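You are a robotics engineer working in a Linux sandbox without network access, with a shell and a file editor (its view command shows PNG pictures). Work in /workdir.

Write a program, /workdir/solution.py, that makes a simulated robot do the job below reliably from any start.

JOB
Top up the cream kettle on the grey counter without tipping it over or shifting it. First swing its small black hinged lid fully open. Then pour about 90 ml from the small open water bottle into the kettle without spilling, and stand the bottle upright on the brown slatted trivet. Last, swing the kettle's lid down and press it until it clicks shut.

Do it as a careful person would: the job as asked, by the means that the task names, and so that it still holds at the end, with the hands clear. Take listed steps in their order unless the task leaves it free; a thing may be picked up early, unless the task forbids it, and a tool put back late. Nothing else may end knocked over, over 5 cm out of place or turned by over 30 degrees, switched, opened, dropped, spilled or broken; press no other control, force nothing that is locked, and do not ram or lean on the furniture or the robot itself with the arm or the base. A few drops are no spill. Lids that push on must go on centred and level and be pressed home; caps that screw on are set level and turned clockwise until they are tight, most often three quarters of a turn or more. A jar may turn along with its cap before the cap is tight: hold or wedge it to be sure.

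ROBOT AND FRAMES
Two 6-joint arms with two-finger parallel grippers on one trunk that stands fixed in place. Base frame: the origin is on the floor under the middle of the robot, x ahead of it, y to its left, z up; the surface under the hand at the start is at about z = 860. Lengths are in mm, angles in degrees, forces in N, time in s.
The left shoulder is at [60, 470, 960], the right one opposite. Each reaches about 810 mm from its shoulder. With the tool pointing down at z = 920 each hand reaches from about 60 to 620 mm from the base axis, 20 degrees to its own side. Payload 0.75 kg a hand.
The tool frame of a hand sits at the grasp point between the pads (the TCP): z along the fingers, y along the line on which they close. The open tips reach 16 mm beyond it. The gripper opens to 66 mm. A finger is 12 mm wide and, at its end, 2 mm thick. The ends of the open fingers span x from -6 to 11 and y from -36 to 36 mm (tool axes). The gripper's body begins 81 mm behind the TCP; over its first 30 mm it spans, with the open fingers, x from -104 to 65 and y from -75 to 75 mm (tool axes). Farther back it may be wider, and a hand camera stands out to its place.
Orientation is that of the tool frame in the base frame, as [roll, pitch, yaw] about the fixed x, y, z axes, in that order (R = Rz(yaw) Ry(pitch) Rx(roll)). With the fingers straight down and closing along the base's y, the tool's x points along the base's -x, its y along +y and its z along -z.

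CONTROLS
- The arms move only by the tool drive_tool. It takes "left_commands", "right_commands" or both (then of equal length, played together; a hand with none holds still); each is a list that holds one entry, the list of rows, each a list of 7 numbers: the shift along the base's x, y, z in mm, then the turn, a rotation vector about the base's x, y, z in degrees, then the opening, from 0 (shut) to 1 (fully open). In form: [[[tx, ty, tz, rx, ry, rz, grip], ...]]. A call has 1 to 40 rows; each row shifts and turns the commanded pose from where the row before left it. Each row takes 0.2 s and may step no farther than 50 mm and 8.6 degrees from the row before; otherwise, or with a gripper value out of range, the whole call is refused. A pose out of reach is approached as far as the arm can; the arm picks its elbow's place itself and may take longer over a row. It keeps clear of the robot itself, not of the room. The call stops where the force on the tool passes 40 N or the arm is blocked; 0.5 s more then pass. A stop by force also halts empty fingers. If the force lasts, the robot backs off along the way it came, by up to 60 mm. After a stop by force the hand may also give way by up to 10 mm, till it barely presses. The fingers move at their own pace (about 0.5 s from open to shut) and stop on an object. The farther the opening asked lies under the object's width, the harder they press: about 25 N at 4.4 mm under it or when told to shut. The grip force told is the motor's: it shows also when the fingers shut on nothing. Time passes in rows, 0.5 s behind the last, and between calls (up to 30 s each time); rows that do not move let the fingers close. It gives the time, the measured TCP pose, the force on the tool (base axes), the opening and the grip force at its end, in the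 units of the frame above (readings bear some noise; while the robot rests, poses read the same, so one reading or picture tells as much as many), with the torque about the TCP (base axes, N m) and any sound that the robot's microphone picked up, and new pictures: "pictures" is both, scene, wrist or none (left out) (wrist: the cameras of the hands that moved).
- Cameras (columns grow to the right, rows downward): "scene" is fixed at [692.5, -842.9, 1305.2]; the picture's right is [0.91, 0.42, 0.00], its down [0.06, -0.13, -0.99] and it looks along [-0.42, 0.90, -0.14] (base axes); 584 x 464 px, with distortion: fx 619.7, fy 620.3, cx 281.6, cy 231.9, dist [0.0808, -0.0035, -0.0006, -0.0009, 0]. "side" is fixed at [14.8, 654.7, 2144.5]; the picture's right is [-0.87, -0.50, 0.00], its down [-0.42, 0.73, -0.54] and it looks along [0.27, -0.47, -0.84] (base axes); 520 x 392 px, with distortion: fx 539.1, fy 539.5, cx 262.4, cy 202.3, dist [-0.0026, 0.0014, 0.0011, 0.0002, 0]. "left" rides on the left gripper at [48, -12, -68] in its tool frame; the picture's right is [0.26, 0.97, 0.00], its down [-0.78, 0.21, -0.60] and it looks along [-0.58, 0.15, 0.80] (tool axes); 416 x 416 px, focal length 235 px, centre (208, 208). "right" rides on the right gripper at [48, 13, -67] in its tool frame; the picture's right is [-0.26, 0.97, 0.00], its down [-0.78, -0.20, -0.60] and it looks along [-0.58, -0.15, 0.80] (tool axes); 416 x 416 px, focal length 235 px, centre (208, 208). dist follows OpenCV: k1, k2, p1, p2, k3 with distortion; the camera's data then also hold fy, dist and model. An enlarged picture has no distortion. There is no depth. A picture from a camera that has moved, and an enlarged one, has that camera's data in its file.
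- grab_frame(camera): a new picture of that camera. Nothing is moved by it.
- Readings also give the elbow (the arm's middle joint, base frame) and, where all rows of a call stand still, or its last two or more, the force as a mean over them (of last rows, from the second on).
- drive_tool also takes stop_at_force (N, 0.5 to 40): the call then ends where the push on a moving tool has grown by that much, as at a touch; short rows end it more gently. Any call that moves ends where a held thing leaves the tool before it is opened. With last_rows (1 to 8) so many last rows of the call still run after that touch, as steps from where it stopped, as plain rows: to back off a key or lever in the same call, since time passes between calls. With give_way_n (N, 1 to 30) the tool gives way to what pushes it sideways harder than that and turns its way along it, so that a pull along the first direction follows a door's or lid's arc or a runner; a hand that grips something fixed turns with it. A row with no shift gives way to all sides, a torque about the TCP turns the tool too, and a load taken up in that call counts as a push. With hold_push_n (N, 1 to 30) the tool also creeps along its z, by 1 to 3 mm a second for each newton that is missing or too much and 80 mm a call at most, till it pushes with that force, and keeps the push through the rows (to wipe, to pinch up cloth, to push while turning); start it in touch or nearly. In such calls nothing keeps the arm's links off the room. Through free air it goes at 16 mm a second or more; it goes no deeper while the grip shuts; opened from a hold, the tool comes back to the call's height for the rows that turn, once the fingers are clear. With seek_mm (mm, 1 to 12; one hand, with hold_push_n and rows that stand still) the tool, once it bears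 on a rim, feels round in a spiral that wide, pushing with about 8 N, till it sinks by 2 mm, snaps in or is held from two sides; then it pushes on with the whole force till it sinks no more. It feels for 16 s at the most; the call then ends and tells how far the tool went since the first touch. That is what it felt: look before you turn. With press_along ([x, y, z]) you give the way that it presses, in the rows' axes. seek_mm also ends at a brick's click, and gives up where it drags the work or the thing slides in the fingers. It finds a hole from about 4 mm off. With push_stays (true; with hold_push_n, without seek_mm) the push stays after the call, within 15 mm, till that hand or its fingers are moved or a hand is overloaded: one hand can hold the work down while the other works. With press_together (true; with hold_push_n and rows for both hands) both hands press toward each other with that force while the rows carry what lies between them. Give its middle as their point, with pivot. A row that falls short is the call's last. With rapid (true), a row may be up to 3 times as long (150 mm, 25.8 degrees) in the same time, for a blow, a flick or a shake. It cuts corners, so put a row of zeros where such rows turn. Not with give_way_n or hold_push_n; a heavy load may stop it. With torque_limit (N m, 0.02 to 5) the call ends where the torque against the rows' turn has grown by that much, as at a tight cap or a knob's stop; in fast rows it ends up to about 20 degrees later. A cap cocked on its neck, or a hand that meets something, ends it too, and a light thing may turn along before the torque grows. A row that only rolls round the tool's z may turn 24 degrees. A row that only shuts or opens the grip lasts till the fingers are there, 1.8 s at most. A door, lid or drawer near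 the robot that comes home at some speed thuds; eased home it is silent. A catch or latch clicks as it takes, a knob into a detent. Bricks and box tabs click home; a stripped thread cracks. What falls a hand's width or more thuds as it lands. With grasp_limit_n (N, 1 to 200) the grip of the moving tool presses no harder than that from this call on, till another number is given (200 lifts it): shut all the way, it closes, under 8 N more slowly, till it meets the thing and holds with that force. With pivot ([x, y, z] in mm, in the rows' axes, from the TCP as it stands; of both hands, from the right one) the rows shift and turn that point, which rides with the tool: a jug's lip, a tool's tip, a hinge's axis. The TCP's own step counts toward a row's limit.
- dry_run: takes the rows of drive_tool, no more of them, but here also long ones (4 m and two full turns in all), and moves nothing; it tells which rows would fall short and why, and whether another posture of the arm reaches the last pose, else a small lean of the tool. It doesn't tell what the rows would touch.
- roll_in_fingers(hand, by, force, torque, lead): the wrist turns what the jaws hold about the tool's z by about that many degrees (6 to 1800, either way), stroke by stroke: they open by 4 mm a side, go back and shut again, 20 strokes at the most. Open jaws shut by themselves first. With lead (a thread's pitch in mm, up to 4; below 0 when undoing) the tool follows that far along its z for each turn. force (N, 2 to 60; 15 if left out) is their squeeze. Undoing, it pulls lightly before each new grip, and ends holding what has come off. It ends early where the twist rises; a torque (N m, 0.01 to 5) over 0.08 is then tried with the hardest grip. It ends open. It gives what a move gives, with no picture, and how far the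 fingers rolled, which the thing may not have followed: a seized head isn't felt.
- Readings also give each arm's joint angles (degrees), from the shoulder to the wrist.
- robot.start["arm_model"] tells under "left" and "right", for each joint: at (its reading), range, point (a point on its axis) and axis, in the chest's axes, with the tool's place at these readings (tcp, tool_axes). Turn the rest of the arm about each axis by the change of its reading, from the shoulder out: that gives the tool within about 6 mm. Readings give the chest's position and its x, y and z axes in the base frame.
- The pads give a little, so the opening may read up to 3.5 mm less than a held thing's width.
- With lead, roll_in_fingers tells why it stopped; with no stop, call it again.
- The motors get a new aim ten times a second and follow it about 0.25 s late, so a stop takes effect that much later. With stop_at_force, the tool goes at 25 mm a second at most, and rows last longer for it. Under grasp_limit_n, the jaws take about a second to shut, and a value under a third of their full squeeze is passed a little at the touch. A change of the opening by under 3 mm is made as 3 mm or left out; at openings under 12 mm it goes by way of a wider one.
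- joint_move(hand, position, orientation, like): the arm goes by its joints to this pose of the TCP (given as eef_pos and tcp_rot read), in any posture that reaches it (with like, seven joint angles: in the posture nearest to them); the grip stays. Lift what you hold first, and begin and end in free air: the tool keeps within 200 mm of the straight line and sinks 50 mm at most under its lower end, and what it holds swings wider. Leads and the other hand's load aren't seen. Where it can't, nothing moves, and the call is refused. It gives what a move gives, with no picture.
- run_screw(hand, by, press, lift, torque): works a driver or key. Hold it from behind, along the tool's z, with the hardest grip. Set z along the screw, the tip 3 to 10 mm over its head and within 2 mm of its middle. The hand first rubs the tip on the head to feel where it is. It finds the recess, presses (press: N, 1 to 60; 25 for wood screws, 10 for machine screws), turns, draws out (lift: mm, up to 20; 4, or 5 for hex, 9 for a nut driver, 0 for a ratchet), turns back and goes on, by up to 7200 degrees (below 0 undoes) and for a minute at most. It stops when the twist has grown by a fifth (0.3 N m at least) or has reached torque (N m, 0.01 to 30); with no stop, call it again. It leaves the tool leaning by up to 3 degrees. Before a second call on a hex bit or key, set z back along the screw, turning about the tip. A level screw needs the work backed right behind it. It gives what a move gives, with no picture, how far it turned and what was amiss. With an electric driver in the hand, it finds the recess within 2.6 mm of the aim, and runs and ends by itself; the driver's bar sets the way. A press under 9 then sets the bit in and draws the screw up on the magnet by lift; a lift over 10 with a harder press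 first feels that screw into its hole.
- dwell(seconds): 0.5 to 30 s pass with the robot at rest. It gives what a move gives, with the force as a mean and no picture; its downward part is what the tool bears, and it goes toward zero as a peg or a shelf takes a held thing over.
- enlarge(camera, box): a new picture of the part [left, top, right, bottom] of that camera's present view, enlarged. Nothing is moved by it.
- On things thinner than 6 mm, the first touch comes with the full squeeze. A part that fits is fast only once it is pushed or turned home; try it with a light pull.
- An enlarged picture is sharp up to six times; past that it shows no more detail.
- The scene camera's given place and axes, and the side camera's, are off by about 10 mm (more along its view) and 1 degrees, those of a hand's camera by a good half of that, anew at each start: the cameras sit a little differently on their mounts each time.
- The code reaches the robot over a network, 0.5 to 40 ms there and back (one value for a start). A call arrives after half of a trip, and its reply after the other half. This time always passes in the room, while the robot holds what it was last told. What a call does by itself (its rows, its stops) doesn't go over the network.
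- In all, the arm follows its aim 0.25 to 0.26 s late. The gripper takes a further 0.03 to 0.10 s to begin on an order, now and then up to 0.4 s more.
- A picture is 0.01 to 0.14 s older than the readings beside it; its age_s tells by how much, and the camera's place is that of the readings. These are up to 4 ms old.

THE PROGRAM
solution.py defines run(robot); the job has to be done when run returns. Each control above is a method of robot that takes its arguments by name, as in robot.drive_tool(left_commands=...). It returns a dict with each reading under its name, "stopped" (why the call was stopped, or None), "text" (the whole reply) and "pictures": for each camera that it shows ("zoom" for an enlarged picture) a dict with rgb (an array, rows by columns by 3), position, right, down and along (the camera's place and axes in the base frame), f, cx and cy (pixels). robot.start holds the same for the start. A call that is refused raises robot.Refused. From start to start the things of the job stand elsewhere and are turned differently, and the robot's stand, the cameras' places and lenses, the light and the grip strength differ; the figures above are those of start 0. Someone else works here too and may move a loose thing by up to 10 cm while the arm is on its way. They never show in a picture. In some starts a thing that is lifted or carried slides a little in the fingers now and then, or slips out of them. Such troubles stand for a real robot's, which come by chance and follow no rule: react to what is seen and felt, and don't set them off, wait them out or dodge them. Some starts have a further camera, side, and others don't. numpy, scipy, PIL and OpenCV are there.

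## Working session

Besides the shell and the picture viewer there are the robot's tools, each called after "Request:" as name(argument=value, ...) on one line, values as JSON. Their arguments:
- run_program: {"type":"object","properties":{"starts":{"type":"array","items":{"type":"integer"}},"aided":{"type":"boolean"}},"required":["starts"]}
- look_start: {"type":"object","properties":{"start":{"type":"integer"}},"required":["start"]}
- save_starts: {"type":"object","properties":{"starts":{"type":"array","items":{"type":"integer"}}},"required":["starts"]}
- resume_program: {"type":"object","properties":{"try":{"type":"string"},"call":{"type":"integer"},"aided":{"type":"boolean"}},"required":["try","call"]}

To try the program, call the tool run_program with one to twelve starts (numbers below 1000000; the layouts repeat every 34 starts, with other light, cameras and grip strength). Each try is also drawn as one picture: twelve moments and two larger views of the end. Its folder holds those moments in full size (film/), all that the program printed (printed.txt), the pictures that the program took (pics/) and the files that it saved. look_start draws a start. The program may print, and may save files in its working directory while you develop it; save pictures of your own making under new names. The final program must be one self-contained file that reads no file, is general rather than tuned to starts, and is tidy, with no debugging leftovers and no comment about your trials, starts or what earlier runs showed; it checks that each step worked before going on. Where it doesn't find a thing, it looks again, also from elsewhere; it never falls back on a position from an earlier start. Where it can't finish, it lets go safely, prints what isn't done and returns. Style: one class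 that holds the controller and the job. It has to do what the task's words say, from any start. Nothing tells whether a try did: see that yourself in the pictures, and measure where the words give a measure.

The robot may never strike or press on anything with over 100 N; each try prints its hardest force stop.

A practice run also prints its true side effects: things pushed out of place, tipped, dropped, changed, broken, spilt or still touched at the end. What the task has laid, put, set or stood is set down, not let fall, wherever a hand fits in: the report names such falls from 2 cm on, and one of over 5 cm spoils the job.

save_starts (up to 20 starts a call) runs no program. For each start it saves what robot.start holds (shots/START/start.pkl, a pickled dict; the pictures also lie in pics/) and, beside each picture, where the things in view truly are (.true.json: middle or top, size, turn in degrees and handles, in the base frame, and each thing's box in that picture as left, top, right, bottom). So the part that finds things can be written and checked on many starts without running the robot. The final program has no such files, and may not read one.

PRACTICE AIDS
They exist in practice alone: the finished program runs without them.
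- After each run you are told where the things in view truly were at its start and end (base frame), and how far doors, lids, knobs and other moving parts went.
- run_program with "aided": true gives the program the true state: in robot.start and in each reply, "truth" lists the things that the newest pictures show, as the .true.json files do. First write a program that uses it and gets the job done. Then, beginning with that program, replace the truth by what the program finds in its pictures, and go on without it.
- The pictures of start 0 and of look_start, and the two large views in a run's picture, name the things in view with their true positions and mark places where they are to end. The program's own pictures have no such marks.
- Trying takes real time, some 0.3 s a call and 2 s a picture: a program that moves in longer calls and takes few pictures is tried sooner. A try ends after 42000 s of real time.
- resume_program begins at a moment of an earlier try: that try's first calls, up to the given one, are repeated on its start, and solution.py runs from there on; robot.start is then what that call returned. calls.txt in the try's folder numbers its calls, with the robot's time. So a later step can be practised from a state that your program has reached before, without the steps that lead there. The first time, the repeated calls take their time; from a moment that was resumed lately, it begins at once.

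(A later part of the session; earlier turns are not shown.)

Request:
run_program(starts=[359,361,362,364,365,366,368,369,371,372,373])

```text
start 359: the program ran to its end; ended at 422 s after 313 calls; force stops 0; side effects: none; picture: runs/044_start359/film.png
truly, at the start (base frame, mm): kettle lid middle [389.0, -144.0, 1059.0], turned to -0.0 degrees (shut 0.0, open 82.0); small water bottle middle [582.0, 8.0, 964.0], turned 58.0 degrees; kettle middle [363.0, -134.0, 958.0], turned 159.0 degrees; metal trivet middle [427.0, 262.0, 864.0], turned 127.0 degrees; paper cup middle [410.0, 500.0, 890.0], turned 0.0 degrees; bottle cap middle [550.0, 635.0, 1159.0], turned -10.0 degrees; plastic beaker middle [550.0, 635.0, 1145.0], turned 5.0 degrees; tall water bottle middle [550.0, 635.0, 1006.0], turned -10.0 degrees; washing machine power button middle [309.0, 522.0, 760.0], slid to -0.0 (shut 0.0, open 2.0); washing machine start button middle [309.0, 417.0, 760.0], slid to -0.0 (shut 0.0, open 2.0); coffee cup middle [576.0, -660.0, 888.0], turned -110.0 degrees; grey-capped bottle middle [585.0, 750.0, 1014.0], turned -40.0 degrees; washing machine program dial middle [301.0, 677.0, 776.0], turned to -0.0 degrees (shut 0.0, open 315.0); left hot plate heat dial middle [653.0, -485.0, 903.0], turned to 210.0 degrees (shut 210.0, open 0.0)
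truly, at the end (base frame, mm): kettle lid middle [388.0, -146.0, 1059.0], turned to -0.0 degrees (shut 0.0, open 82.0); small water bottle middle [423.0, 265.0, 972.0], turned 70.0 degrees; kettle middle [362.0, -135.0, 958.0], turned 159.0 degrees; metal trivet middle [427.0, 262.0, 864.0], turned 127.0 degrees; bottle cap middle [550.0, 635.0, 1159.0], turned -10.0 degrees; paper cup middle [410.0, 500.0, 890.0], turned 0.0 degrees; plastic beaker middle [550.0, 635.0, 1145.0], turned 5.0 degrees; tall water bottle middle [550.0, 635.0, 1006.0], turned -10.0 degrees; washing machine start button middle [309.0, 417.0, 760.0], slid to -0.0 (shut 0.0, open 2.0); washing machine power button middle [309.0, 522.0, 760.0], slid to -0.0 (shut 0.0, open 2.0); coffee cup middle [576.0, -660.0, 888.0], turned -110.0 degrees; grey-capped bottle middle [585.0, 750.0, 1014.0], turned -40.0 degrees; left hot plate heat dial middle [653.0, -485.0, 903.0], turned to 210.0 degrees (shut 210.0, open 0.0); washing machine program dial middle [301.0, 677.0, 776.0], turned to -0.0 degrees (shut 0.0, open 315.0)
truly, parts that move: kettle lid turns from 0 (shut) to 82 (open) degrees: -0 at the start, -0 to 82 on the way, -0 at the end; washing machine power button slides from 0 (shut) to 2 (open) mm: -0 at the start, -0 to -0 on the way, -0 at the end; washing machine start button slides from 0 (shut) to 2 (open) mm: -0 at the start, -0 to -0 on the way, -0 at the end; washing machine program dial turns from 0 (shut) to 315 (open) degrees: -0 at the start, -0 to -0 on the way, -0 at the end; left hot plate heat dial turns from 210 (shut) to 0 (open) degrees: 210 at the start, 210 to 210 on the way, 210 at the end; kettle switch turns from 0 (shut) to 14 (open) degrees: -0 at the start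, -0 to -0 on the way, 0 at the end; right hot plate heat dial turns from 210 (shut) to 0 (open) degrees: 210 at the start, 210 to 210 on the way, 210 at the end
Done: about 88 ml poured, bottle on the trivet, lid shut.

start 361: the program ran to its end; ended at 376 s after 280 calls; force stops 0; side effects: none; picture: runs/044_start361/film.png
truly, at the start (base frame, mm): kettle lid middle [596.0, -302.0, 1059.0], turned to -0.0 degrees (shut 0.0, open 82.0); small water bottle middle [444.0, -29.0, 964.0], turned -112.0 degrees; kettle middle [568.0, -306.0, 958.0], turned -170.0 degrees; metal trivet middle [380.0, 147.0, 864.0], turned 98.0 degrees; paper cup middle [460.0, 450.0, 890.0], turned 0.0 degrees; bottle cap middle [600.0, 585.0, 1159.0], turned -10.0 degrees; plastic beaker middle [600.0, 585.0, 1145.0], turned 5.0 degrees; tall water bottle middle [600.0, 585.0, 1006.0], turned -10.0 degrees; washing machine power button middle [359.0, 472.0, 760.0], slid to -0.0 (shut 0.0, open 2.0); bottle cap middle [635.0, 700.0, 1174.0], turned -40.0 degrees; washing machine start button middle [359.0, 367.0, 760.0], slid to -0.0 (shut 0.0, open 2.0); washing machine program dial middle [351.0, 627.0, 776.0], turned to -0.0 degrees (shut 0.0, open 315.0); kettle switch middle [528.0, -215.0, 882.0], turned to -0.0 degrees (shut 0.0, open 14.0); grey-capped bottle middle [635.0, 700.0, 1014.0], turned -40.0 degrees
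truly, at the end (base frame, mm): kettle lid middle [596.0, -300.0, 1059.0], turned to -0.0 degrees (shut 0.0, open 82.0); small water bottle middle [379.0, 156.0, 972.0], turned -108.0 degrees; kettle middle [568.0, -305.0, 958.0], turned -170.0 degrees; metal trivet middle [380.0, 147.0, 864.0], turned 98.0 degrees; paper cup middle [460.0, 450.0, 890.0], turned 0.0 degrees; bottle cap middle [600.0, 585.0, 1159.0], turned -10.0 degrees; plastic beaker middle [600.0, 585.0, 1145.0], turned 5.0 degrees; tall water bottle middle [600.0, 585.0, 1006.0], turned -10.0 degrees; bottle cap middle [635.0, 700.0, 1174.0], turned -40.0 degrees; washing machine program dial middle [351.0, 627.0, 776.0], turned to -0.0 degrees (shut 0.0, open 315.0); washing machine start button middle [359.0, 367.0, 760.0], slid to -0.0 (shut 0.0, open 2.0); grey-capped bottle middle [635.0, 700.0, 1014.0], turned -40.0 degrees; kettle switch middle [528.0, -214.0, 882.0], turned to 0.0 degrees (shut 0.0, open 14.0)
truly, parts that move: kettle lid turns from 0 (shut) to 82 (open) degrees: -0 at the start, -0 to 82 on the way, -0 at the end; washing machine power button slides from 0 (shut) to 2 (open) mm: -0 at the start, -0 to -0 on the way, -0 at the end; washing machine start button slides from 0 (shut) to 2 (open) mm: -0 at the start, -0 to -0 on the way, -0 at the end; washing machine program dial turns from 0 (shut) to 315 (open) degrees: -0 at the start, -0 to -0 on the way, -0 at the end; kettle switch turns from 0 (shut) to 14 (open) degrees: -0 at the start, -0 to -0 on the way, 0 at the end; left hot plate heat dial turns from 210 (shut) to 0 (open) degrees: 210 at the start, 210 to 210 on the way, 210 at the end; near wall cupboard door turns from 0 (shut) to 100 (open) degrees: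 0 at the start, 0 to 0 on the way, 0 at the end; right hot plate heat dial turns from 210 (shut) to 0 (open) degrees: 210 at the start, 210 to 210 on the way, 210 at the end
Done: about 90 ml poured, bottle on the trivet, lid shut.

start 362: the program ran to its end; ended at 391 s after 295 calls; force stops 0; side effects: none; picture: runs/044_start362/film.png
truly, at the start (base frame, mm): kettle lid middle [435.0, -45.0, 1059.0], turned to -0.0 degrees (shut 0.0, open 82.0); small water bottle middle [364.0, 156.0, 964.0], turned 170.0 degrees; kettle middle [435.0, -73.0, 958.0], turned -89.0 degrees; metal trivet middle [308.0, 282.0, 864.0], turned 178.0 degrees; paper cup middle [360.0, 650.0, 890.0], turned 0.0 degrees; coffee cup middle [526.0, -510.0, 888.0], turned -110.0 degrees; coffee pot middle [489.0, -672.0, 918.0], turned -110.0 degrees; bottle cap middle [500.0, 785.0, 1159.0], turned -10.0 degrees; plastic beaker middle [500.0, 785.0, 1145.0], turned 5.0 degrees; bottle cap middle [550.0, 380.0, 867.0], turned 0.0 degrees; right hot plate heat dial middle [603.0, -565.0, 903.0], turned to 210.0 degrees (shut 210.0, open 0.0); tall water bottle middle [500.0, 785.0, 1006.0], turned -10.0 degrees; left hot plate heat dial middle [603.0, -335.0, 903.0], turned to 210.0 degrees (shut 210.0, open 0.0); wide glazed door handle middle [395.0, -868.0, 994.0], turned to -0.0 degrees (shut 0.0, open 35.0)
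truly, at the end (base frame, mm): kettle lid middle [432.0, -45.0, 1059.0], turned to -0.0 degrees (shut 0.0, open 82.0); small water bottle middle [304.0, 284.0, 972.0], turned -161.0 degrees; kettle middle [434.0, -73.0, 958.0], turned -86.0 degrees; metal trivet middle [308.0, 282.0, 864.0], turned 178.0 degrees; paper cup middle [360.0, 650.0, 890.0], turned 0.0 degrees; coffee cup middle [526.0, -510.0, 888.0], turned -110.0 degrees; coffee pot middle [489.0, -672.0, 918.0], turned -110.0 degrees; bottle cap middle [500.0, 785.0, 1159.0], turned -10.0 degrees; plastic beaker middle [500.0, 785.0, 1145.0], turned 5.0 degrees; bottle cap middle [550.0, 380.0, 867.0], turned 0.0 degrees; right hot plate heat dial middle [603.0, -565.0, 903.0], turned to 210.0 degrees (shut 210.0, open 0.0); tall water bottle middle [500.0, 785.0, 1006.0], turned -10.0 degrees; washing machine start button middle [259.0, 567.0, 760.0], slid to -0.0 (shut 0.0, open 2.0); left hot plate heat dial middle [603.0, -335.0, 903.0], turned to 210.0 degrees (shut 210.0, open 0.0); wide glazed door handle middle [395.0, -868.0, 994.0], turned to -0.0 degrees (shut 0.0, open 35.0)
truly, parts that move: kettle lid turns from 0 (shut) to 82 (open) degrees: -0 at the start, -0 to 82 on the way, -0 at the end; right hot plate heat dial turns from 210 (shut) to 0 (open) degrees: 210 at the start, 210 to 210 on the way, 210 at the end; left hot plate heat dial turns from 210 (shut) to 0 (open) degrees: 210 at the start, 210 to 210 on the way, 210 at the end; wide glazed door handle turns from 0 (shut) to 35 (open) degrees: -0 at the start, -0 to -0 on the way, -0 at the end; kettle switch turns from 0 (shut) to 14 (open) degrees: -0 at the start, -0 to -0 on the way, 0 at the end; near wall cupboard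 door turns from 0 (shut) to 100 (open) degrees: 0 at the start, 0 to 0 on the way, 0 at the end; counter top drawer slides from 0 (shut) to 384 (open) mm: 0 at the start, 0 to 0 on the way, 0 at the end; washing machine start button slides from 0 (shut) to 2 (open) mm: -0 at the start, -0 to -0 on the way, -0 at the end
Done: about 86 ml poured, bottle on the trivet, lid shut.

start 364: the program ran to its end; ended at 457 s after 336 calls; force stops 0; side effects: none; picture: runs/044_start364/film.png
truly, at the start (base frame, mm): kettle lid middle [414.0, -56.0, 1059.0], turned to -0.0 degrees (shut 0.0, open 82.0); small water bottle middle [533.0, 347.0, 964.0], turned 150.0 degrees; kettle middle [419.0, -84.0, 958.0], turned -79.0 degrees; metal trivet middle [322.0, 457.0, 864.0], turned -73.0 degrees; paper cup middle [410.0, 700.0, 890.0], turned 0.0 degrees; coffee pot middle [539.0, -622.0, 918.0], turned -110.0 degrees; coffee cup middle [576.0, -460.0, 888.0], turned -110.0 degrees; wide glazed door handle middle [445.0, -818.0, 994.0], turned to -0.0 degrees (shut 0.0, open 35.0); bottle cap middle [600.0, 430.0, 867.0], turned 0.0 degrees; right hot plate heat dial middle [653.0, -515.0, 903.0], turned to 210.0 degrees (shut 210.0, open 0.0); bottle cap middle [550.0, 835.0, 1159.0], turned -10.0 degrees; plastic beaker middle [550.0, 835.0, 1145.0], turned 5.0 degrees; kettle switch middle [329.0, -126.0, 882.0], turned to -0.0 degrees (shut 0.0, open 14.0)
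truly, at the end (base frame, mm): kettle lid middle [414.0, -56.0, 1059.0], turned to -0.0 degrees (shut 0.0, open 82.0); small water bottle middle [323.0, 455.0, 972.0], turned 125.0 degrees; kettle middle [419.0, -83.0, 958.0], turned -79.0 degrees; metal trivet middle [322.0, 457.0, 864.0], turned -73.0 degrees; paper cup middle [410.0, 700.0, 890.0], turned 0.0 degrees; coffee pot middle [539.0, -622.0, 918.0], turned -110.0 degrees; coffee cup middle [576.0, -460.0, 888.0], turned -110.0 degrees; wide glazed door handle middle [445.0, -818.0, 994.0], turned to -0.0 degrees (shut 0.0, open 35.0); bottle cap middle [600.0, 430.0, 867.0], turned 0.0 degrees; right hot plate heat dial middle [653.0, -515.0, 903.0], turned to 210.0 degrees (shut 210.0, open 0.0); bottle cap middle [550.0, 835.0, 1159.0], turned -10.0 degrees; plastic beaker middle [550.0, 835.0, 1145.0], turned 5.0 degrees; kettle switch middle [329.0, -126.0, 882.0], turned to 0.0 degrees (shut 0.0, open 14.0)
truly, parts that move: kettle lid turns from 0 (shut) to 82 (open) degrees: -0 at the start, -0 to 81.9 on the way, -0 at the end; wide glazed door handle turns from 0 (shut) to 35 (open) degrees: -0 at the start, -0 to -0 on the way, -0 at the end; right hot plate heat dial turns from 210 (shut) to 0 (open) degrees: 210 at the start, 210 to 210 on the way, 210 at the end; kettle switch turns from 0 (shut) to 14 (open) degrees: -0 at the start, -0 to -0 on the way, 0 at the end; left hot plate heat dial turns from 210 (shut) to 0 (open) degrees: 210 at the start, 210 to 210 on the way, 210 at the end; washing machine start button slides from 0 (shut) to 2 (open) mm: -0 at the start, -0 to -0 on the way, -0 at the end
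Done: about 95 ml poured, bottle on the trivet, lid shut.

start 365: the program ran to its end; ended at 371 s after 275 calls; force stops 0; side effects: none; picture: runs/044_start365/film.png
truly, at the start (base frame, mm): kettle lid middle [570.0, -239.0, 1059.0], turned to -0.0 degrees (shut 0.0, open 82.0); small water bottle middle [390.0, -43.0, 964.0], turned 118.0 degrees; kettle middle [574.0, -211.0, 958.0], turned 83.0 degrees; metal trivet middle [477.0, 123.0, 864.0], turned -180.0 degrees; bottle cap middle [550.0, 585.0, 1159.0], turned -10.0 degrees; plastic beaker middle [550.0, 585.0, 1145.0], turned 5.0 degrees; paper cup middle [410.0, 450.0, 890.0], turned 0.0 degrees; tall water bottle middle [550.0, 585.0, 1006.0], turned -10.0 degrees; bottle cap middle [585.0, 700.0, 1174.0], turned -40.0 degrees; washing machine power button middle [309.0, 472.0, 760.0], slid to -0.0 (shut 0.0, open 2.0); grey-capped bottle middle [585.0, 700.0, 1014.0], turned -40.0 degrees; washing machine start button middle [309.0, 367.0, 760.0], slid to -0.0 (shut 0.0, open 2.0); washing machine program dial middle [301.0, 627.0, 776.0], turned to -0.0 degrees (shut 0.0, open 315.0); bottle cap middle [560.0, 810.0, 1134.0], turned -30.0 degrees; left hot plate heat dial middle [653.0, -535.0, 903.0], turned to 210.0 degrees (shut 210.0, open 0.0)
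truly, at the end (base frame, mm): kettle lid middle [569.0, -240.0, 1059.0], turned to -0.0 degrees (shut 0.0, open 82.0); small water bottle middle [472.0, 125.0, 972.0], turned 129.0 degrees; kettle middle [574.0, -212.0, 958.0], turned 81.0 degrees; metal trivet middle [477.0, 123.0, 864.0], turned -180.0 degrees; bottle cap middle [550.0, 585.0, 1159.0], turned -10.0 degrees; plastic beaker middle [550.0, 585.0, 1145.0], turned 5.0 degrees; paper cup middle [410.0, 450.0, 890.0], turned 0.0 degrees; tall water bottle middle [550.0, 585.0, 1006.0], turned -10.0 degrees; bottle cap middle [585.0, 700.0, 1174.0], turned -40.0 degrees; grey-capped bottle middle [585.0, 700.0, 1014.0], turned -40.0 degrees; washing machine power button middle [309.0, 472.0, 760.0], slid to -0.0 (shut 0.0, open 2.0); washing machine program dial middle [301.0, 627.0, 776.0], turned to -0.0 degrees (shut 0.0, open 315.0); bottle cap middle [560.0, 810.0, 1134.0], turned -30.0 degrees; left hot plate heat dial middle [653.0, -535.0, 903.0], turned to 210.0 degrees (shut 210.0, open 0.0)
truly, parts that move: kettle lid turns from 0 (shut) to 82 (open) degrees: -0 at the start, -0 to 82 on the way, -0 at the end; washing machine power button slides from 0 (shut) to 2 (open) mm: -0 at the start, -0 to -0 on the way, -0 at the end; washing machine start button slides from 0 (shut) to 2 (open) mm: -0 at the start, -0 to -0 on the way, -0 at the end; washing machine program dial turns from 0 (shut) to 315 (open) degrees: -0 at the start, -0 to -0 on the way, -0 at the end; left hot plate heat dial turns from 210 (shut) to 0 (open) degrees: 210 at the start, 210 to 210 on the way, 210 at the end; kettle switch turns from 0 (shut) to 14 (open) degrees: -0 at the start, -0 to -0 on the way, 0 at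 the end; right hot plate heat dial turns from 210 (shut) to 0 (open) degrees: 210 at the start, 210 to 210 on the way, 210 at the end; near wall cupboard door turns from 0 (shut) to 100 (open) degrees: 0 at the start, 0 to 0 on the way, 0 at the end
Done: about 97 ml poured, bottle on the trivet, lid shut.

start 366: the program ran to its end; ended at 442 s after 323 calls; force stops 0; side effects: none; picture: runs/044_start366/film.png
truly, at the start (base frame, mm): kettle lid middle [506.0, -46.0, 1059.0], turned to -0.0 degrees (shut 0.0, open 82.0); small water bottle middle [569.0, 129.0, 964.0], turned 166.0 degrees; kettle middle [488.0, -67.0, 958.0], turned -129.0 degrees; metal trivet middle [357.0, 280.0, 864.0], turned 66.0 degrees; paper cup middle [360.0, 550.0, 890.0], turned 0.0 degrees; bottle cap middle [500.0, 685.0, 1159.0], turned -10.0 degrees; plastic beaker middle [500.0, 685.0, 1145.0], turned 5.0 degrees; tall water bottle middle [500.0, 685.0, 1006.0], turned -10.0 degrees; coffee cup middle [526.0, -610.0, 888.0], turned -110.0 degrees; left hot plate heat dial middle [603.0, -435.0, 903.0], turned to 210.0 degrees (shut 210.0, open 0.0); bottle cap middle [535.0, 800.0, 1174.0], turned -40.0 degrees; coffee pot middle [489.0, -772.0, 918.0], turned -110.0 degrees; bottle cap middle [550.0, 280.0, 867.0], turned 0.0 degrees; grey-capped bottle middle [535.0, 800.0, 1014.0], turned -40.0 degrees; right hot plate heat dial middle [603.0, -665.0, 903.0], turned to 210.0 degrees (shut 210.0, open 0.0)
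truly, at the end (base frame, mm): kettle lid middle [507.0, -47.0, 1059.0], turned to -0.0 degrees (shut 0.0, open 82.0); small water bottle middle [356.0, 279.0, 972.0], turned 137.0 degrees; kettle middle [489.0, -68.0, 958.0], turned -129.0 degrees; metal trivet middle [357.0, 280.0, 864.0], turned 66.0 degrees; paper cup middle [360.0, 550.0, 890.0], turned 0.0 degrees; bottle cap middle [500.0, 685.0, 1159.0], turned -10.0 degrees; plastic beaker middle [500.0, 685.0, 1145.0], turned 5.0 degrees; tall water bottle middle [500.0, 685.0, 1006.0], turned -10.0 degrees; coffee cup middle [526.0, -610.0, 888.0], turned -110.0 degrees; left hot plate heat dial middle [603.0, -435.0, 903.0], turned to 210.0 degrees (shut 210.0, open 0.0); bottle cap middle [535.0, 800.0, 1174.0], turned -40.0 degrees; coffee pot middle [489.0, -772.0, 918.0], turned -110.0 degrees; bottle cap middle [550.0, 280.0, 867.0], turned 0.0 degrees; grey-capped bottle middle [535.0, 800.0, 1014.0], turned -40.0 degrees; right hot plate heat dial middle [603.0, -665.0, 903.0], turned to 210.0 degrees (shut 210.0, open 0.0)
truly, parts that move: kettle lid turns from 0 (shut) to 82 (open) degrees: -0 at the start, -0 to 82 on the way, -0 at the end; left hot plate heat dial turns from 210 (shut) to 0 (open) degrees: 210 at the start, 210 to 210 on the way, 210 at the end; right hot plate heat dial turns from 210 (shut) to 0 (open) degrees: 210 at the start, 210 to 210 on the way, 210 at the end; kettle switch turns from 0 (shut) to 14 (open) degrees: -0 at the start, -0 to -0 on the way, 0 at the end; near wall cupboard door turns from 0 (shut) to 100 (open) degrees: 0 at the start, 0 to 0 on the way, 0 at the end
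Done: about 87 ml poured, bottle on the trivet, lid shut.

start 368: the program ran to its end; ended at 394 s after 285 calls; force stops 0; side effects: none; picture: runs/044_start368/film.png
truly, at the start (base frame, mm): kettle lid middle [482.0, -5.0, 1059.0], turned to -0.0 degrees (shut 0.0, open 82.0); small water bottle middle [506.0, 326.0, 964.0], turned -104.0 degrees; kettle middle [476.0, -33.0, 958.0], turned -101.0 degrees; metal trivet middle [341.0, 450.0, 864.0], turned 41.0 degrees; coffee pot middle [489.0, -572.0, 918.0], turned -110.0 degrees; wide glazed door handle middle [395.0, -768.0, 994.0], turned to -0.0 degrees (shut 0.0, open 35.0); coffee cup middle [526.0, -410.0, 888.0], turned -110.0 degrees; bottle cap middle [550.0, 480.0, 867.0], turned 0.0 degrees; paper cup middle [360.0, 750.0, 890.0], turned 0.0 degrees; right hot plate heat dial middle [603.0, -465.0, 903.0], turned to 210.0 degrees (shut 210.0, open 0.0)
truly, at the end (base frame, mm): kettle lid middle [481.0, -5.0, 1059.0], turned to -0.0 degrees (shut 0.0, open 82.0); small water bottle middle [338.0, 447.0, 972.0], turned -29.0 degrees; kettle middle [475.0, -33.0, 958.0], turned -101.0 degrees; metal trivet middle [341.0, 450.0, 864.0], turned 41.0 degrees; coffee pot middle [489.0, -572.0, 918.0], turned -110.0 degrees; wide glazed door handle middle [395.0, -768.0, 994.0], turned to -0.0 degrees (shut 0.0, open 35.0); coffee cup middle [526.0, -410.0, 888.0], turned -110.0 degrees; bottle cap middle [550.0, 480.0, 867.0], turned 0.0 degrees; right hot plate heat dial middle [603.0, -465.0, 903.0], turned to 210.0 degrees (shut 210.0, open 0.0); paper cup middle [360.0, 750.0, 890.0], turned 0.0 degrees
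truly, parts that move: kettle lid turns from 0 (shut) to 82 (open) degrees: -0 at the start, -0 to 82 on the way, -0 at the end; wide glazed door handle turns from 0 (shut) to 35 (open) degrees: -0 at the start, -0 to -0 on the way, -0 at the end; right hot plate heat dial turns from 210 (shut) to 0 (open) degrees: 210 at the start, 210 to 210 on the way, 210 at the end; kettle switch turns from 0 (shut) to 14 (open) degrees: -0 at the start, -0 to -0 on the way, 0 at the end; left hot plate heat dial turns from 210 (shut) to 0 (open) degrees: 210 at the start, 210 to 210 on the way, 210 at the end; near wall cupboard door turns from 0 (shut) to 100 (open) degrees: 0 at the start, 0 to 0 on the way, 0 at the end; counter top drawer slides from 0 (shut) to 384 (open) mm: 0 at the start, 0 to 0 on the way, 0 at the end; washing machine program dial turns from 0 (shut) to 315 (open) degrees: -0 at the start, -0 to -0 on the way, -0 at the end
Done: about 99 ml poured, bottle on the trivet, lid shut.

start 369: the program ran to its end; ended at 451 s after 335 calls; force stops 0; side effects: none; picture: runs/044_start369/film.png
truly, at the start (base frame, mm): kettle lid middle [635.0, -216.0, 1059.0], turned to -0.0 degrees (shut 0.0, open 82.0); small water bottle middle [437.0, -5.0, 964.0], turned -21.0 degrees; kettle middle [630.0, -188.0, 958.0], turned 101.0 degrees; metal trivet middle [403.0, 193.0, 864.0], turned 73.0 degrees; paper cup middle [460.0, 450.0, 890.0], turned 0.0 degrees; bottle cap middle [600.0, 585.0, 1159.0], turned -10.0 degrees; plastic beaker middle [600.0, 585.0, 1145.0], turned 5.0 degrees; tall water bottle middle [600.0, 585.0, 1006.0], turned -10.0 degrees; washing machine power button middle [359.0, 472.0, 760.0], slid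 to -0.0 (shut 0.0, open 2.0); bottle cap middle [635.0, 700.0, 1174.0], turned -40.0 degrees; washing machine start button middle [359.0, 367.0, 760.0], slid to -0.0 (shut 0.0, open 2.0); washing machine program dial middle [351.0, 627.0, 776.0], turned to -0.0 degrees (shut 0.0, open 315.0); grey-capped bottle middle [635.0, 700.0, 1014.0], turned -40.0 degrees
truly, at the end (base frame, mm): kettle lid middle [632.0, -214.0, 1059.0], turned to -0.0 degrees (shut 0.0, open 82.0); small water bottle middle [403.0, 184.0, 972.0], turned 1.0 degrees; kettle middle [628.0, -187.0, 958.0], turned 99.0 degrees; metal trivet middle [403.0, 193.0, 864.0], turned 73.0 degrees; paper cup middle [460.0, 450.0, 890.0], turned 0.0 degrees; bottle cap middle [600.0, 585.0, 1159.0], turned -10.0 degrees; plastic beaker middle [600.0, 585.0, 1145.0], turned 5.0 degrees; tall water bottle middle [600.0, 585.0, 1006.0], turned -10.0 degrees; bottle cap middle [635.0, 700.0, 1174.0], turned -40.0 degrees; washing machine program dial middle [351.0, 627.0, 776.0], turned to -0.0 degrees (shut 0.0, open 315.0); washing machine start button middle [359.0, 367.0, 760.0], slid to -0.0 (shut 0.0, open 2.0); grey-capped bottle middle [635.0, 700.0, 1014.0], turned -40.0 degrees
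truly, parts that move: kettle lid turns from 0 (shut) to 82 (open) degrees: -0 at the start, -0 to 82 on the way, -0 at the end; washing machine power button slides from 0 (shut) to 2 (open) mm: -0 at the start, -0 to -0 on the way, -0 at the end; washing machine start button slides from 0 (shut) to 2 (open) mm: -0 at the start, -0 to -0 on the way, -0 at the end; washing machine program dial turns from 0 (shut) to 315 (open) degrees: -0 at the start, -0 to -0 on the way, -0 at the end; kettle switch turns from 0 (shut) to 14 (open) degrees: -0 at the start, -0 to -0 on the way, 0 at the end; left hot plate heat dial turns from 210 (shut) to 0 (open) degrees: 210 at the start, 210 to 210 on the way, 210 at the end; near wall cupboard door turns from 0 (shut) to 100 (open) degrees: 0 at the start, 0 to 0 on the way, 0 at the end; pale wall cupboard door turns from 0 (shut) to 100 (open) degrees: 0 at the start, 0 to 0 on the way, 0 at the end
Done: about 92 ml poured, bottle on the trivet, lid shut.

start 371: the program ran to its end; ended at 371 s after 272 calls; force stops 0; side effects: none; picture: runs/044_start371/film.png
truly, at the start (base frame, mm): kettle lid middle [373.0, -196.0, 1059.0], turned to -0.0 degrees (shut 0.0, open 82.0); small water bottle middle [475.0, 46.0, 964.0], turned -94.0 degrees; kettle middle [356.0, -174.0, 958.0], turned 129.0 degrees; metal trivet middle [371.0, 292.0, 864.0], turned -53.0 degrees; paper cup middle [360.0, 550.0, 890.0], turned 0.0 degrees; bottle cap middle [500.0, 685.0, 1159.0], turned -10.0 degrees; plastic beaker middle [500.0, 685.0, 1145.0], turned 5.0 degrees; tall water bottle middle [500.0, 685.0, 1006.0], turned -10.0 degrees; coffee cup middle [526.0, -610.0, 888.0], turned -110.0 degrees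; left hot plate heat dial middle [603.0, -435.0, 903.0], turned to 210.0 degrees (shut 210.0, open 0.0); washing machine start button middle [259.0, 467.0, 760.0], slid to -0.0 (shut 0.0, open 2.0); bottle cap middle [535.0, 800.0, 1174.0], turned -40.0 degrees; washing machine power button middle [259.0, 572.0, 760.0], slid to -0.0 (shut 0.0, open 2.0); coffee pot middle [489.0, -772.0, 918.0], turned -110.0 degrees; bottle cap middle [550.0, 280.0, 867.0], turned 0.0 degrees; grey-capped bottle middle [535.0, 800.0, 1014.0], turned -40.0 degrees
truly, at the end (base frame, mm): kettle lid middle [374.0, -198.0, 1059.0], turned to -0.0 degrees (shut 0.0, open 82.0); small water bottle middle [369.0, 298.0, 972.0], turned -107.0 degrees; kettle middle [357.0, -176.0, 958.0], turned 128.0 degrees; metal trivet middle [371.0, 292.0, 864.0], turned -53.0 degrees; paper cup middle [360.0, 550.0, 890.0], turned 0.0 degrees; bottle cap middle [500.0, 685.0, 1159.0], turned -10.0 degrees; plastic beaker middle [500.0, 685.0, 1145.0], turned 5.0 degrees; tall water bottle middle [500.0, 685.0, 1006.0], turned -10.0 degrees; coffee cup middle [526.0, -610.0, 888.0], turned -110.0 degrees; left hot plate heat dial middle [603.0, -435.0, 903.0], turned to 210.0 degrees (shut 210.0, open 0.0); bottle cap middle [535.0, 800.0, 1174.0], turned -40.0 degrees; coffee pot middle [489.0, -772.0, 918.0], turned -110.0 degrees; bottle cap middle [550.0, 280.0, 867.0], turned 0.0 degrees; grey-capped bottle middle [535.0, 800.0, 1014.0], turned -40.0 degrees; right hot plate heat dial middle [603.0, -665.0, 903.0], turned to 210.0 degrees (shut 210.0, open 0.0)
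truly, parts that move: kettle lid turns from 0 (shut) to 82 (open) degrees: -0 at the start, -0 to 82 on the way, -0 at the end; left hot plate heat dial turns from 210 (shut) to 0 (open) degrees: 210 at the start, 210 to 210 on the way, 210 at the end; washing machine start button slides from 0 (shut) to 2 (open) mm: -0 at the start, -0 to -0 on the way, -0 at the end; washing machine power button slides from 0 (shut) to 2 (open) mm: -0 at the start, -0 to -0 on the way, -0 at the end; kettle switch turns from 0 (shut) to 14 (open) degrees: -0 at the start, -0 to -0 on the way, 0 at the end; right hot plate heat dial turns from 210 (shut) to 0 (open) degrees: 210 at the start, 210 to 210 on the way, 210 at the end; near wall cupboard door turns from 0 (shut) to 100 (open) degrees: 0 at the start, 0 to 0 on the way, 0 at the end; washing machine program dial turns from 0 (shut) to 315 (open) degrees: -0 at the start, -0 to -0 on the way, -0 at the end
Done: about 92 ml poured, bottle on the trivet, lid shut.

start 372: the program ran to its end; ended at 387 s after 283 calls; force stops 0; side effects: none; picture: runs/044_start372/film.png
truly, at the start (base frame, mm): kettle lid middle [412.0, -35.0, 1059.0], turned to -0.0 degrees (shut 0.0, open 82.0); small water bottle middle [472.0, 334.0, 964.0], turned -69.0 degrees; kettle middle [434.0, -17.0, 958.0], turned 41.0 degrees; metal trivet middle [285.0, 334.0, 864.0], turned 6.0 degrees; coffee pot middle [489.0, -572.0, 918.0], turned -110.0 degrees; wide glazed door handle middle [395.0, -768.0, 994.0], turned to -0.0 degrees (shut 0.0, open 35.0); coffee cup middle [526.0, -410.0, 888.0], turned -110.0 degrees; bottle cap middle [550.0, 480.0, 867.0], turned 0.0 degrees; paper cup middle [360.0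, 750.0, 890.0], turned 0.0 degrees; right hot plate heat dial middle [603.0, -465.0, 903.0], turned to 210.0 degrees (shut 210.0, open 0.0); washing machine start button middle [259.0, 667.0, 760.0], slid to -0.0 (shut 0.0, open 2.0)
truly, at the end (base frame, mm): kettle lid middle [411.0, -35.0, 1059.0], turned to -0.0 degrees (shut 0.0, open 82.0); small water bottle middle [279.0, 330.0, 972.0], turned -12.0 degrees; kettle middle [433.0, -17.0, 958.0], turned 41.0 degrees; metal trivet middle [285.0, 334.0, 864.0], turned 6.0 degrees; coffee pot middle [489.0, -572.0, 918.0], turned -110.0 degrees; wide glazed door handle middle [395.0, -768.0, 994.0], turned to -0.0 degrees (shut 0.0, open 35.0); coffee cup middle [526.0, -410.0, 888.0], turned -110.0 degrees; paper cup middle [360.0, 750.0, 890.0], turned 0.0 degrees; right hot plate heat dial middle [603.0, -465.0, 903.0], turned to 210.0 degrees (shut 210.0, open 0.0); washing machine start button middle [259.0, 667.0, 760.0], slid to -0.0 (shut 0.0, open 2.0)
truly, parts that move: kettle lid turns from 0 (shut) to 82 (open) degrees: -0 at the start, -0 to 82 on the way, -0 at the end; wide glazed door handle turns from 0 (shut) to 35 (open) degrees: -0 at the start, -0 to -0 on the way, -0 at the end; right hot plate heat dial turns from 210 (shut) to 0 (open) degrees: 210 at the start, 210 to 210 on the way, 210 at the end; washing machine start button slides from 0 (shut) to 2 (open) mm: -0 at the start, -0 to -0 on the way, -0 at the end; left hot plate heat dial turns from 210 (shut) to 0 (open) degrees: 210 at the start, 210 to 210 on the way, 210 at the end; kettle switch turns from 0 (shut) to 14 (open) degrees: -0 at the start, -0 to -0 on the way, 0 at the end; counter top drawer slides from 0 (shut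) to 384 (open) mm: 0 at the start, 0 to 0 on the way, 0 at the end; near wall cupboard door turns from 0 (shut) to 100 (open) degrees: 0 at the start, 0 to 0 on the way, 0 at the end
Done: about 87 ml poured, bottle on the trivet, lid shut.

start 373: the program ran to its end; ended at 382 s after 281 calls; force stops 0; side effects: none; picture: runs/044_start373/film.png
truly, at the start (base frame, mm): kettle lid middle [526.0, -44.0, 1059.0], turned to -0.0 degrees (shut 0.0, open 82.0); small water bottle middle [609.0, 326.0, 964.0], turned -70.0 degrees; kettle middle [535.0, -17.0, 958.0], turned 71.0 degrees; metal trivet middle [354.0, 349.0, 864.0], turned -24.0 degrees; paper cup middle [410.0, 700.0, 890.0], turned 0.0 degrees; coffee pot middle [539.0, -622.0, 918.0], turned -110.0 degrees; coffee cup middle [576.0, -460.0, 888.0], turned -110.0 degrees; wide glazed door handle middle [445.0, -818.0, 994.0], turned to -0.0 degrees (shut 0.0, open 35.0); bottle cap middle [600.0, 430.0, 867.0], turned 0.0 degrees; right hot plate heat dial middle [653.0, -515.0, 903.0], turned to 210.0 degrees (shut 210.0, open 0.0)
truly, at the end (base frame, mm): kettle lid middle [524.0, -45.0, 1059.0], turned to -0.0 degrees (shut 0.0, open 82.0); small water bottle middle [345.0, 355.0, 972.0], turned -33.0 degrees; kettle middle [534.0, -19.0, 958.0], turned 70.0 degrees; metal trivet middle [354.0, 349.0, 864.0], turned -24.0 degrees; paper cup middle [410.0, 700.0, 890.0], turned 0.0 degrees; coffee pot middle [539.0, -622.0, 918.0], turned -110.0 degrees; coffee cup middle [576.0, -460.0, 888.0], turned -110.0 degrees; wide glazed door handle middle [445.0, -818.0, 994.0], turned to -0.0 degrees (shut 0.0, open 35.0); bottle cap middle [600.0, 430.0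, 867.0], turned 0.0 degrees; right hot plate heat dial middle [653.0, -515.0, 903.0], turned to 210.0 degrees (shut 210.0, open 0.0)
truly, parts that move: kettle lid turns from 0 (shut) to 82 (open) degrees: -0 at the start, -0 to 82 on the way, -0 at the end; wide glazed door handle turns from 0 (shut) to 35 (open) degrees: -0 at the start, -0 to -0 on the way, -0 at the end; right hot plate heat dial turns from 210 (shut) to 0 (open) degrees: 210 at the start, 210 to 210 on the way, 210 at the end; left hot plate heat dial turns from 210 (shut) to 0 (open) degrees: 210 at the start, 210 to 210 on the way, 210 at the end; kettle switch turns from 0 (shut) to 14 (open) degrees: -0 at the start, -0 to -0 on the way, 0 at the end; near wall cupboard door turns from 0 (shut) to 100 (open) degrees: 0 at the start, 0 to 0 on the way, 0 at the end; counter top drawer slides from 0 (shut) to 384 (open) mm: 0 at the start, 0 to 0 on the way, 0 at the end
Done: about 90 ml poured, bottle on the trivet, lid shut.
```

```bash
cd /workdir && python3 - <<'E'
import glob, cv2, numpy as np, re
tiles=[]
for d in sorted(glob.glob('runs/04[34]_start*')):
    im=cv2.imread(sorted(glob.glob(d+'/film/*.png'))[-1]); im=im[110:440,40:540]
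    im=cv2.resize(im,(320,211)); cv2.putText(im,d[-3:],(4,18),0,0.6,(0,255,255),2); tiles.append(im)
tiles+= [0*tiles[0]]*2
cv2.imwrite('pics/ends_044.png',np.vstack([np.hstack(tiles[i:i+4]) for i in range(0,24,4)]))
for f in sorted(glob.glob('runs/0[234]*/dev.txt')):
    t=open(f).read()
    w=re.findall(r'measure_water True \[([^\]]*)\]',t); h=re.findall(r'pour_helping (\S+) (\S+)',t)
    if len(h)>=2 and w:
        v=np.array(w[-1].split(),float); print(f[5:-8], v[0], np.round(-np.diff(v),1), 'sum %.0f'%(v[0]-v[-1]), [a for a,b in h])
E
cat dev/off.py | head -40
```

```text
025_start36 137.3 [62.3 20.7  9.9] sum 93 ['93.35', '95.40', '95.52']
025_start39 150.1 [56.1 31.1] sum 87 ['92.61', '94.40']
025_start42 138.9 [56.2 37.9] sum 94 ['93.26', '95.90']
025_start45 163.6 [39.4 53.1] sum 92 ['91.87', '94.63']
025_start47 135.8 [54.4 38.3] sum 93 ['93.44', '96.01']
025_start52 163.7 [51.1 35.5] sum 87 ['91.87', '93.88']
025_start54 152.3 [56.1 29.1] sum 85 ['92.49', '94.36']
025_start57 156.1 [48.1 37.8] sum 86 ['92.28', '94.80']
025_start64 159.3 [53.6 34. ] sum 88 ['92.10', '93.95']
026_start105 150.3 [56.1 38.1] sum 94 ['92.45', '94.27']
026_start108 157.8 [54.4 37.7] sum 92 ['92.04', '93.98']
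026_start109 136.6 [65.8 14.9  6.9] sum 88 ['93.25', '94.79', '95.20']
026_start112 136.6 [56.9 29.4] sum 86 ['93.25', '95.70']
026_start116 133.7 [48.7 40.4] sum 89 ['93.42', '96.32']
026_start117 154.3 [26.3 67. ] sum 93 ['92.23', '96.08']
026_start118 130.9 [54.7 31.8] sum 86 ['93.59', '96.36']
027_start106 133.7 [63.8 23.3] sum 87 ['93.42', '95.45']
027_start109 136.6 [63.2  9.1 21.5] sum 94 ['93.25', '94.85', '96.61']
027_start121 157.9 [52.9 30.2  4.5] sum 88 ['92.03', '93.94', '93.89']
027_start137 139.5 [60.4 30.7] sum 91 ['93.08', '95.13']
027_start145 130.8 [61.2 28.7] sum 90 ['93.60', '95.95']
027_start153 145.5 [59.9 20.6 14.5] sum 95 ['92.73', '94.37', '94.59']
028_start216 150.7 [51.5 37.3] sum 89 ['92.43', '94.61']
028_start225 162.5 [62.9 25.9] sum 89 ['91.79', '93.48']
028_start226 157.4 [54.9 32. ] sum 87 ['92.06', '93.97']
028_start228 133.7 [54.8 34.3] sum 89 ['93.42', '96.27']
028_start229 142.4 [46.6 47.7] sum 94 ['92.91', '95.66']
028_start230 157.5 [56.8 25.3  5.4] sum 88 ['92.06', '94.09', '94.03']
028_start231 133.7 [54.6 42.4] sum 97 ['93.42', '96.11']
028_start232 143.2 [59.1 30.9] sum 90 ['92.86', '94.72']
028_start233 145.4 [54.8 31.6] sum 86 ['92.74', '94.87']
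028_start235 134.8 [52.8 37.4] sum 90 ['93.36', '96.24']
036_start237 127.5 [54.1 37.4] sum 92 ['93.81', '96.85']
036_start276 133.7 [60.3 29.2] sum 89 ['93.42', '95.45']
036_start52 162.5 [52.1 38.4] sum 90 ['91.79', '93.83']
038_start52 160.9 [51.8 30.   8.6] sum 90 ['91.88', '93.95', '94.00']
038_start86 142.4 [48.9 37.9] sum 87 ['92.91', '95.52']
039_start228 132.3 [53.2 39.3] sum 93 ['93.50', '96.23']
039_start86 142.4 [60.1 25.2  1.9] sum 87 ['92.91', '94.67', '94.37']
040_start409 152.7 [59.3 22.4  6.3] sum 88 ['92.32', '93.97', '94.14']
040_start410 147.4 [54.8 33.8] sum 89 ['92.62', '94.68']
040_start412 136.6 [57.5 28.7] sum 86 ['93.25', '95.40']
040_start415 151.0 [47.  47.9] sum 95 ['92.42', '94.97']
040_start417 156.5 [59.5 23.6  7. ] sum 90 ['92.11', '93.70', '93.69']
040_start86 142.4 [57.5 23.   5.8] sum 86 ['92.91', '94.87', '95.19']
"""offline helpers: load solution namespace and logs"""
import pickle, sys, glob, json, os, numpy as np, cv2
np.set_printoptions(suppress=True, linewidth=200, precision=2)
exec(''.join(open(f).read() for f in sorted(glob.glob('/workdir/src/[0-9]*.py'))))
class FakeRobot:
    class Refused(Exception): pass
    def __init__(s, n): s.start = pickle.load(open(f'/workdir/shots/{n}/start.pkl', 'rb'))
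def truth_of(n):
    T = {}
    for f in glob.glob(f'/workdir/shots/{n}/pics/*.true.json'):
        for t in json.load(open(f))['things']: T[t['name']] = t
    return T
def places_of(T):
    return vec(*T['kettle lid']['centre'][:2], T['kettle']['yaw']) if abs(T['kettle lid']['now']) < 1 else vec(*(np.array(T['kettle lid']['pivot']) - 58 * direction(T['kettle']['yaw']))[:2], T['kettle']['yaw']), vec(*T['small water bottle']['centre'][:2], 0), vec(*T['metal trivet']['centre'][:2], T['metal trivet']['yaw'])
def view_of(e):
    v = dict(e['view']); v['rgb'] = e['pic']['rgb']; v['images'] = feature_images(v['rgb']); v['blurred'] = {}; v['free'] = np.ones(v['rgb'].shape[:2], np.float32)
    axes, eye = e['mount']; y = e['op'] / 2
    for side in (1, -1):
        corners = np.array([(x, side * (y + out), z) for x, out, z in ((-4, -1.5, 18), (9.5, -1.5, 18), (9.5, 4, 18), (-25, 2, -45), (-25, 30, -45), (24, 2, -45), (24, 30, -45))])
        cv2.fillConvexPoly(v['free'], cv2.convexHull(np.round(pixels(v, (corners - eye) @ axes)).astype(np.int32)), 0.0)
    return v
def draw(v, model, R, t, s=2, im=None, col=(0, 255, 0), gain=1.0):
    if im is None: im = cv2.resize(np.clip(v['rgb'][..., ::-1] * gain, 0, 255).astype(np.uint8), None, fx=s, fy=s, interpolation=cv2.INTER_CUBIC)
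    X, uv, n, k = outline_in_view(v, model, R, t)
    for p in uv: cv2.circle(im, tuple(int(round(x)) for x in (p * s - .5) * 8), 8, col, -1, cv2.LINE_AA, 3)
    return im
```

View /workdir/pics/ends_044.png

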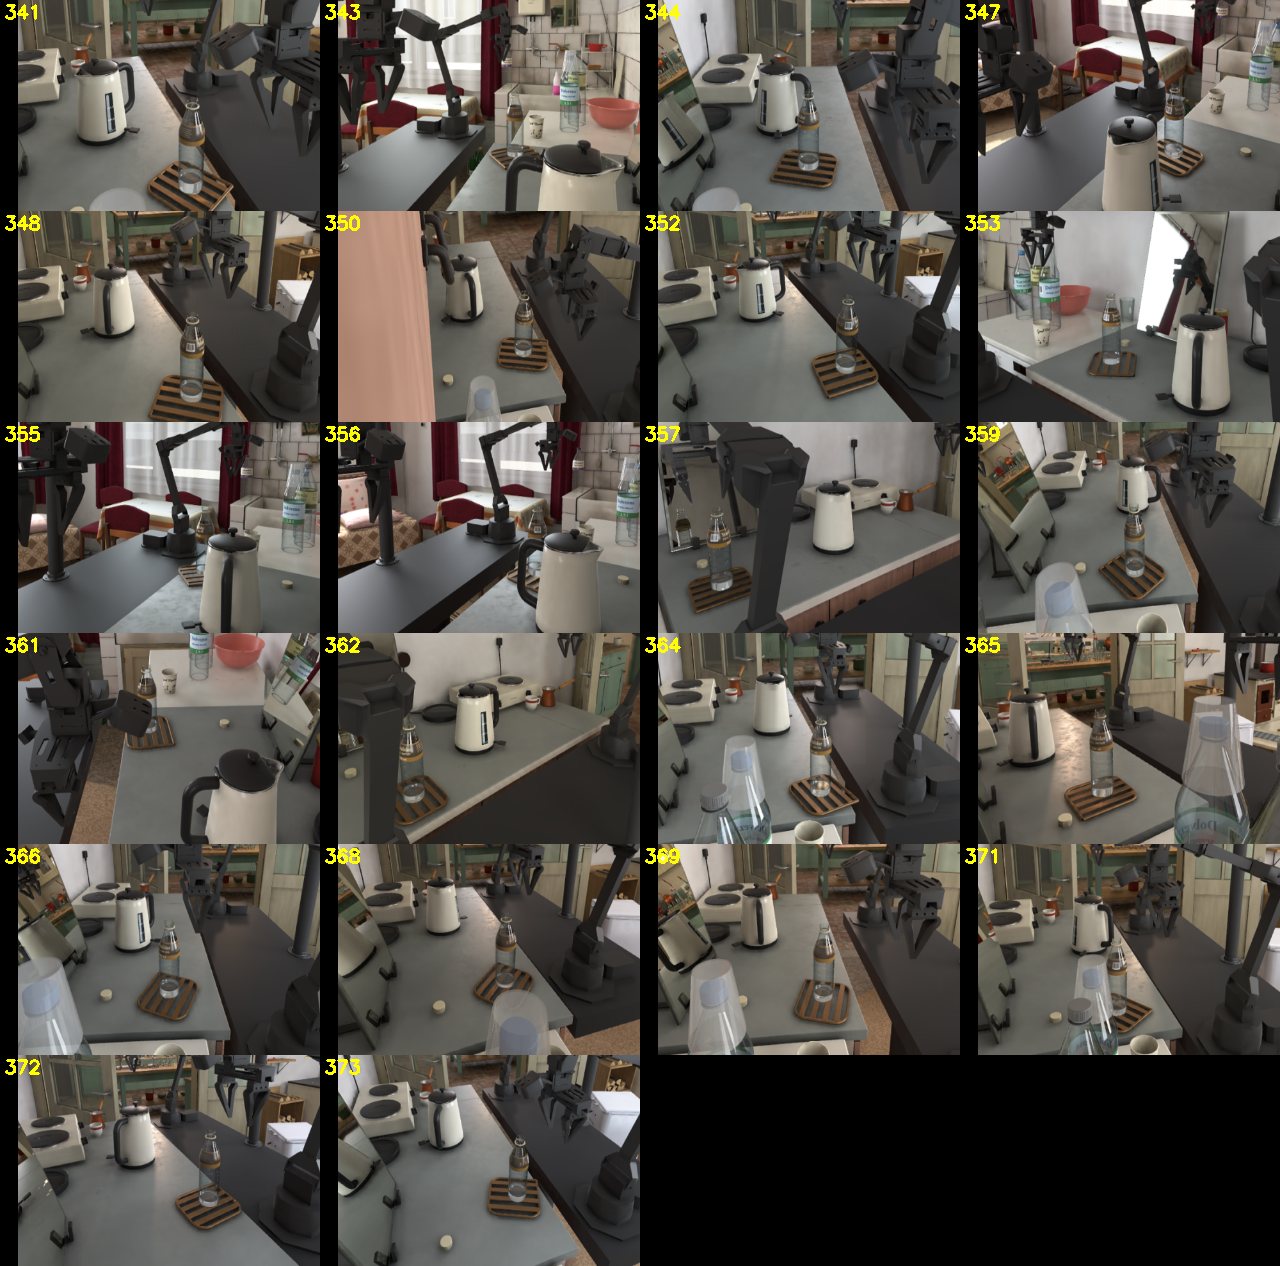

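```bash
cd /workdir && cmp solution.py runs/044_start373/solution.py && cmp solution.py runs/042_start340/solution.py && echo "solution.py is the tested file" && grep -c "truth\|pickle\|class Dev" solution.py; tail -4 solution.py
```

```text
solution.py is the tested file
0


def run(robot):
    KettleJob(robot).run()
```

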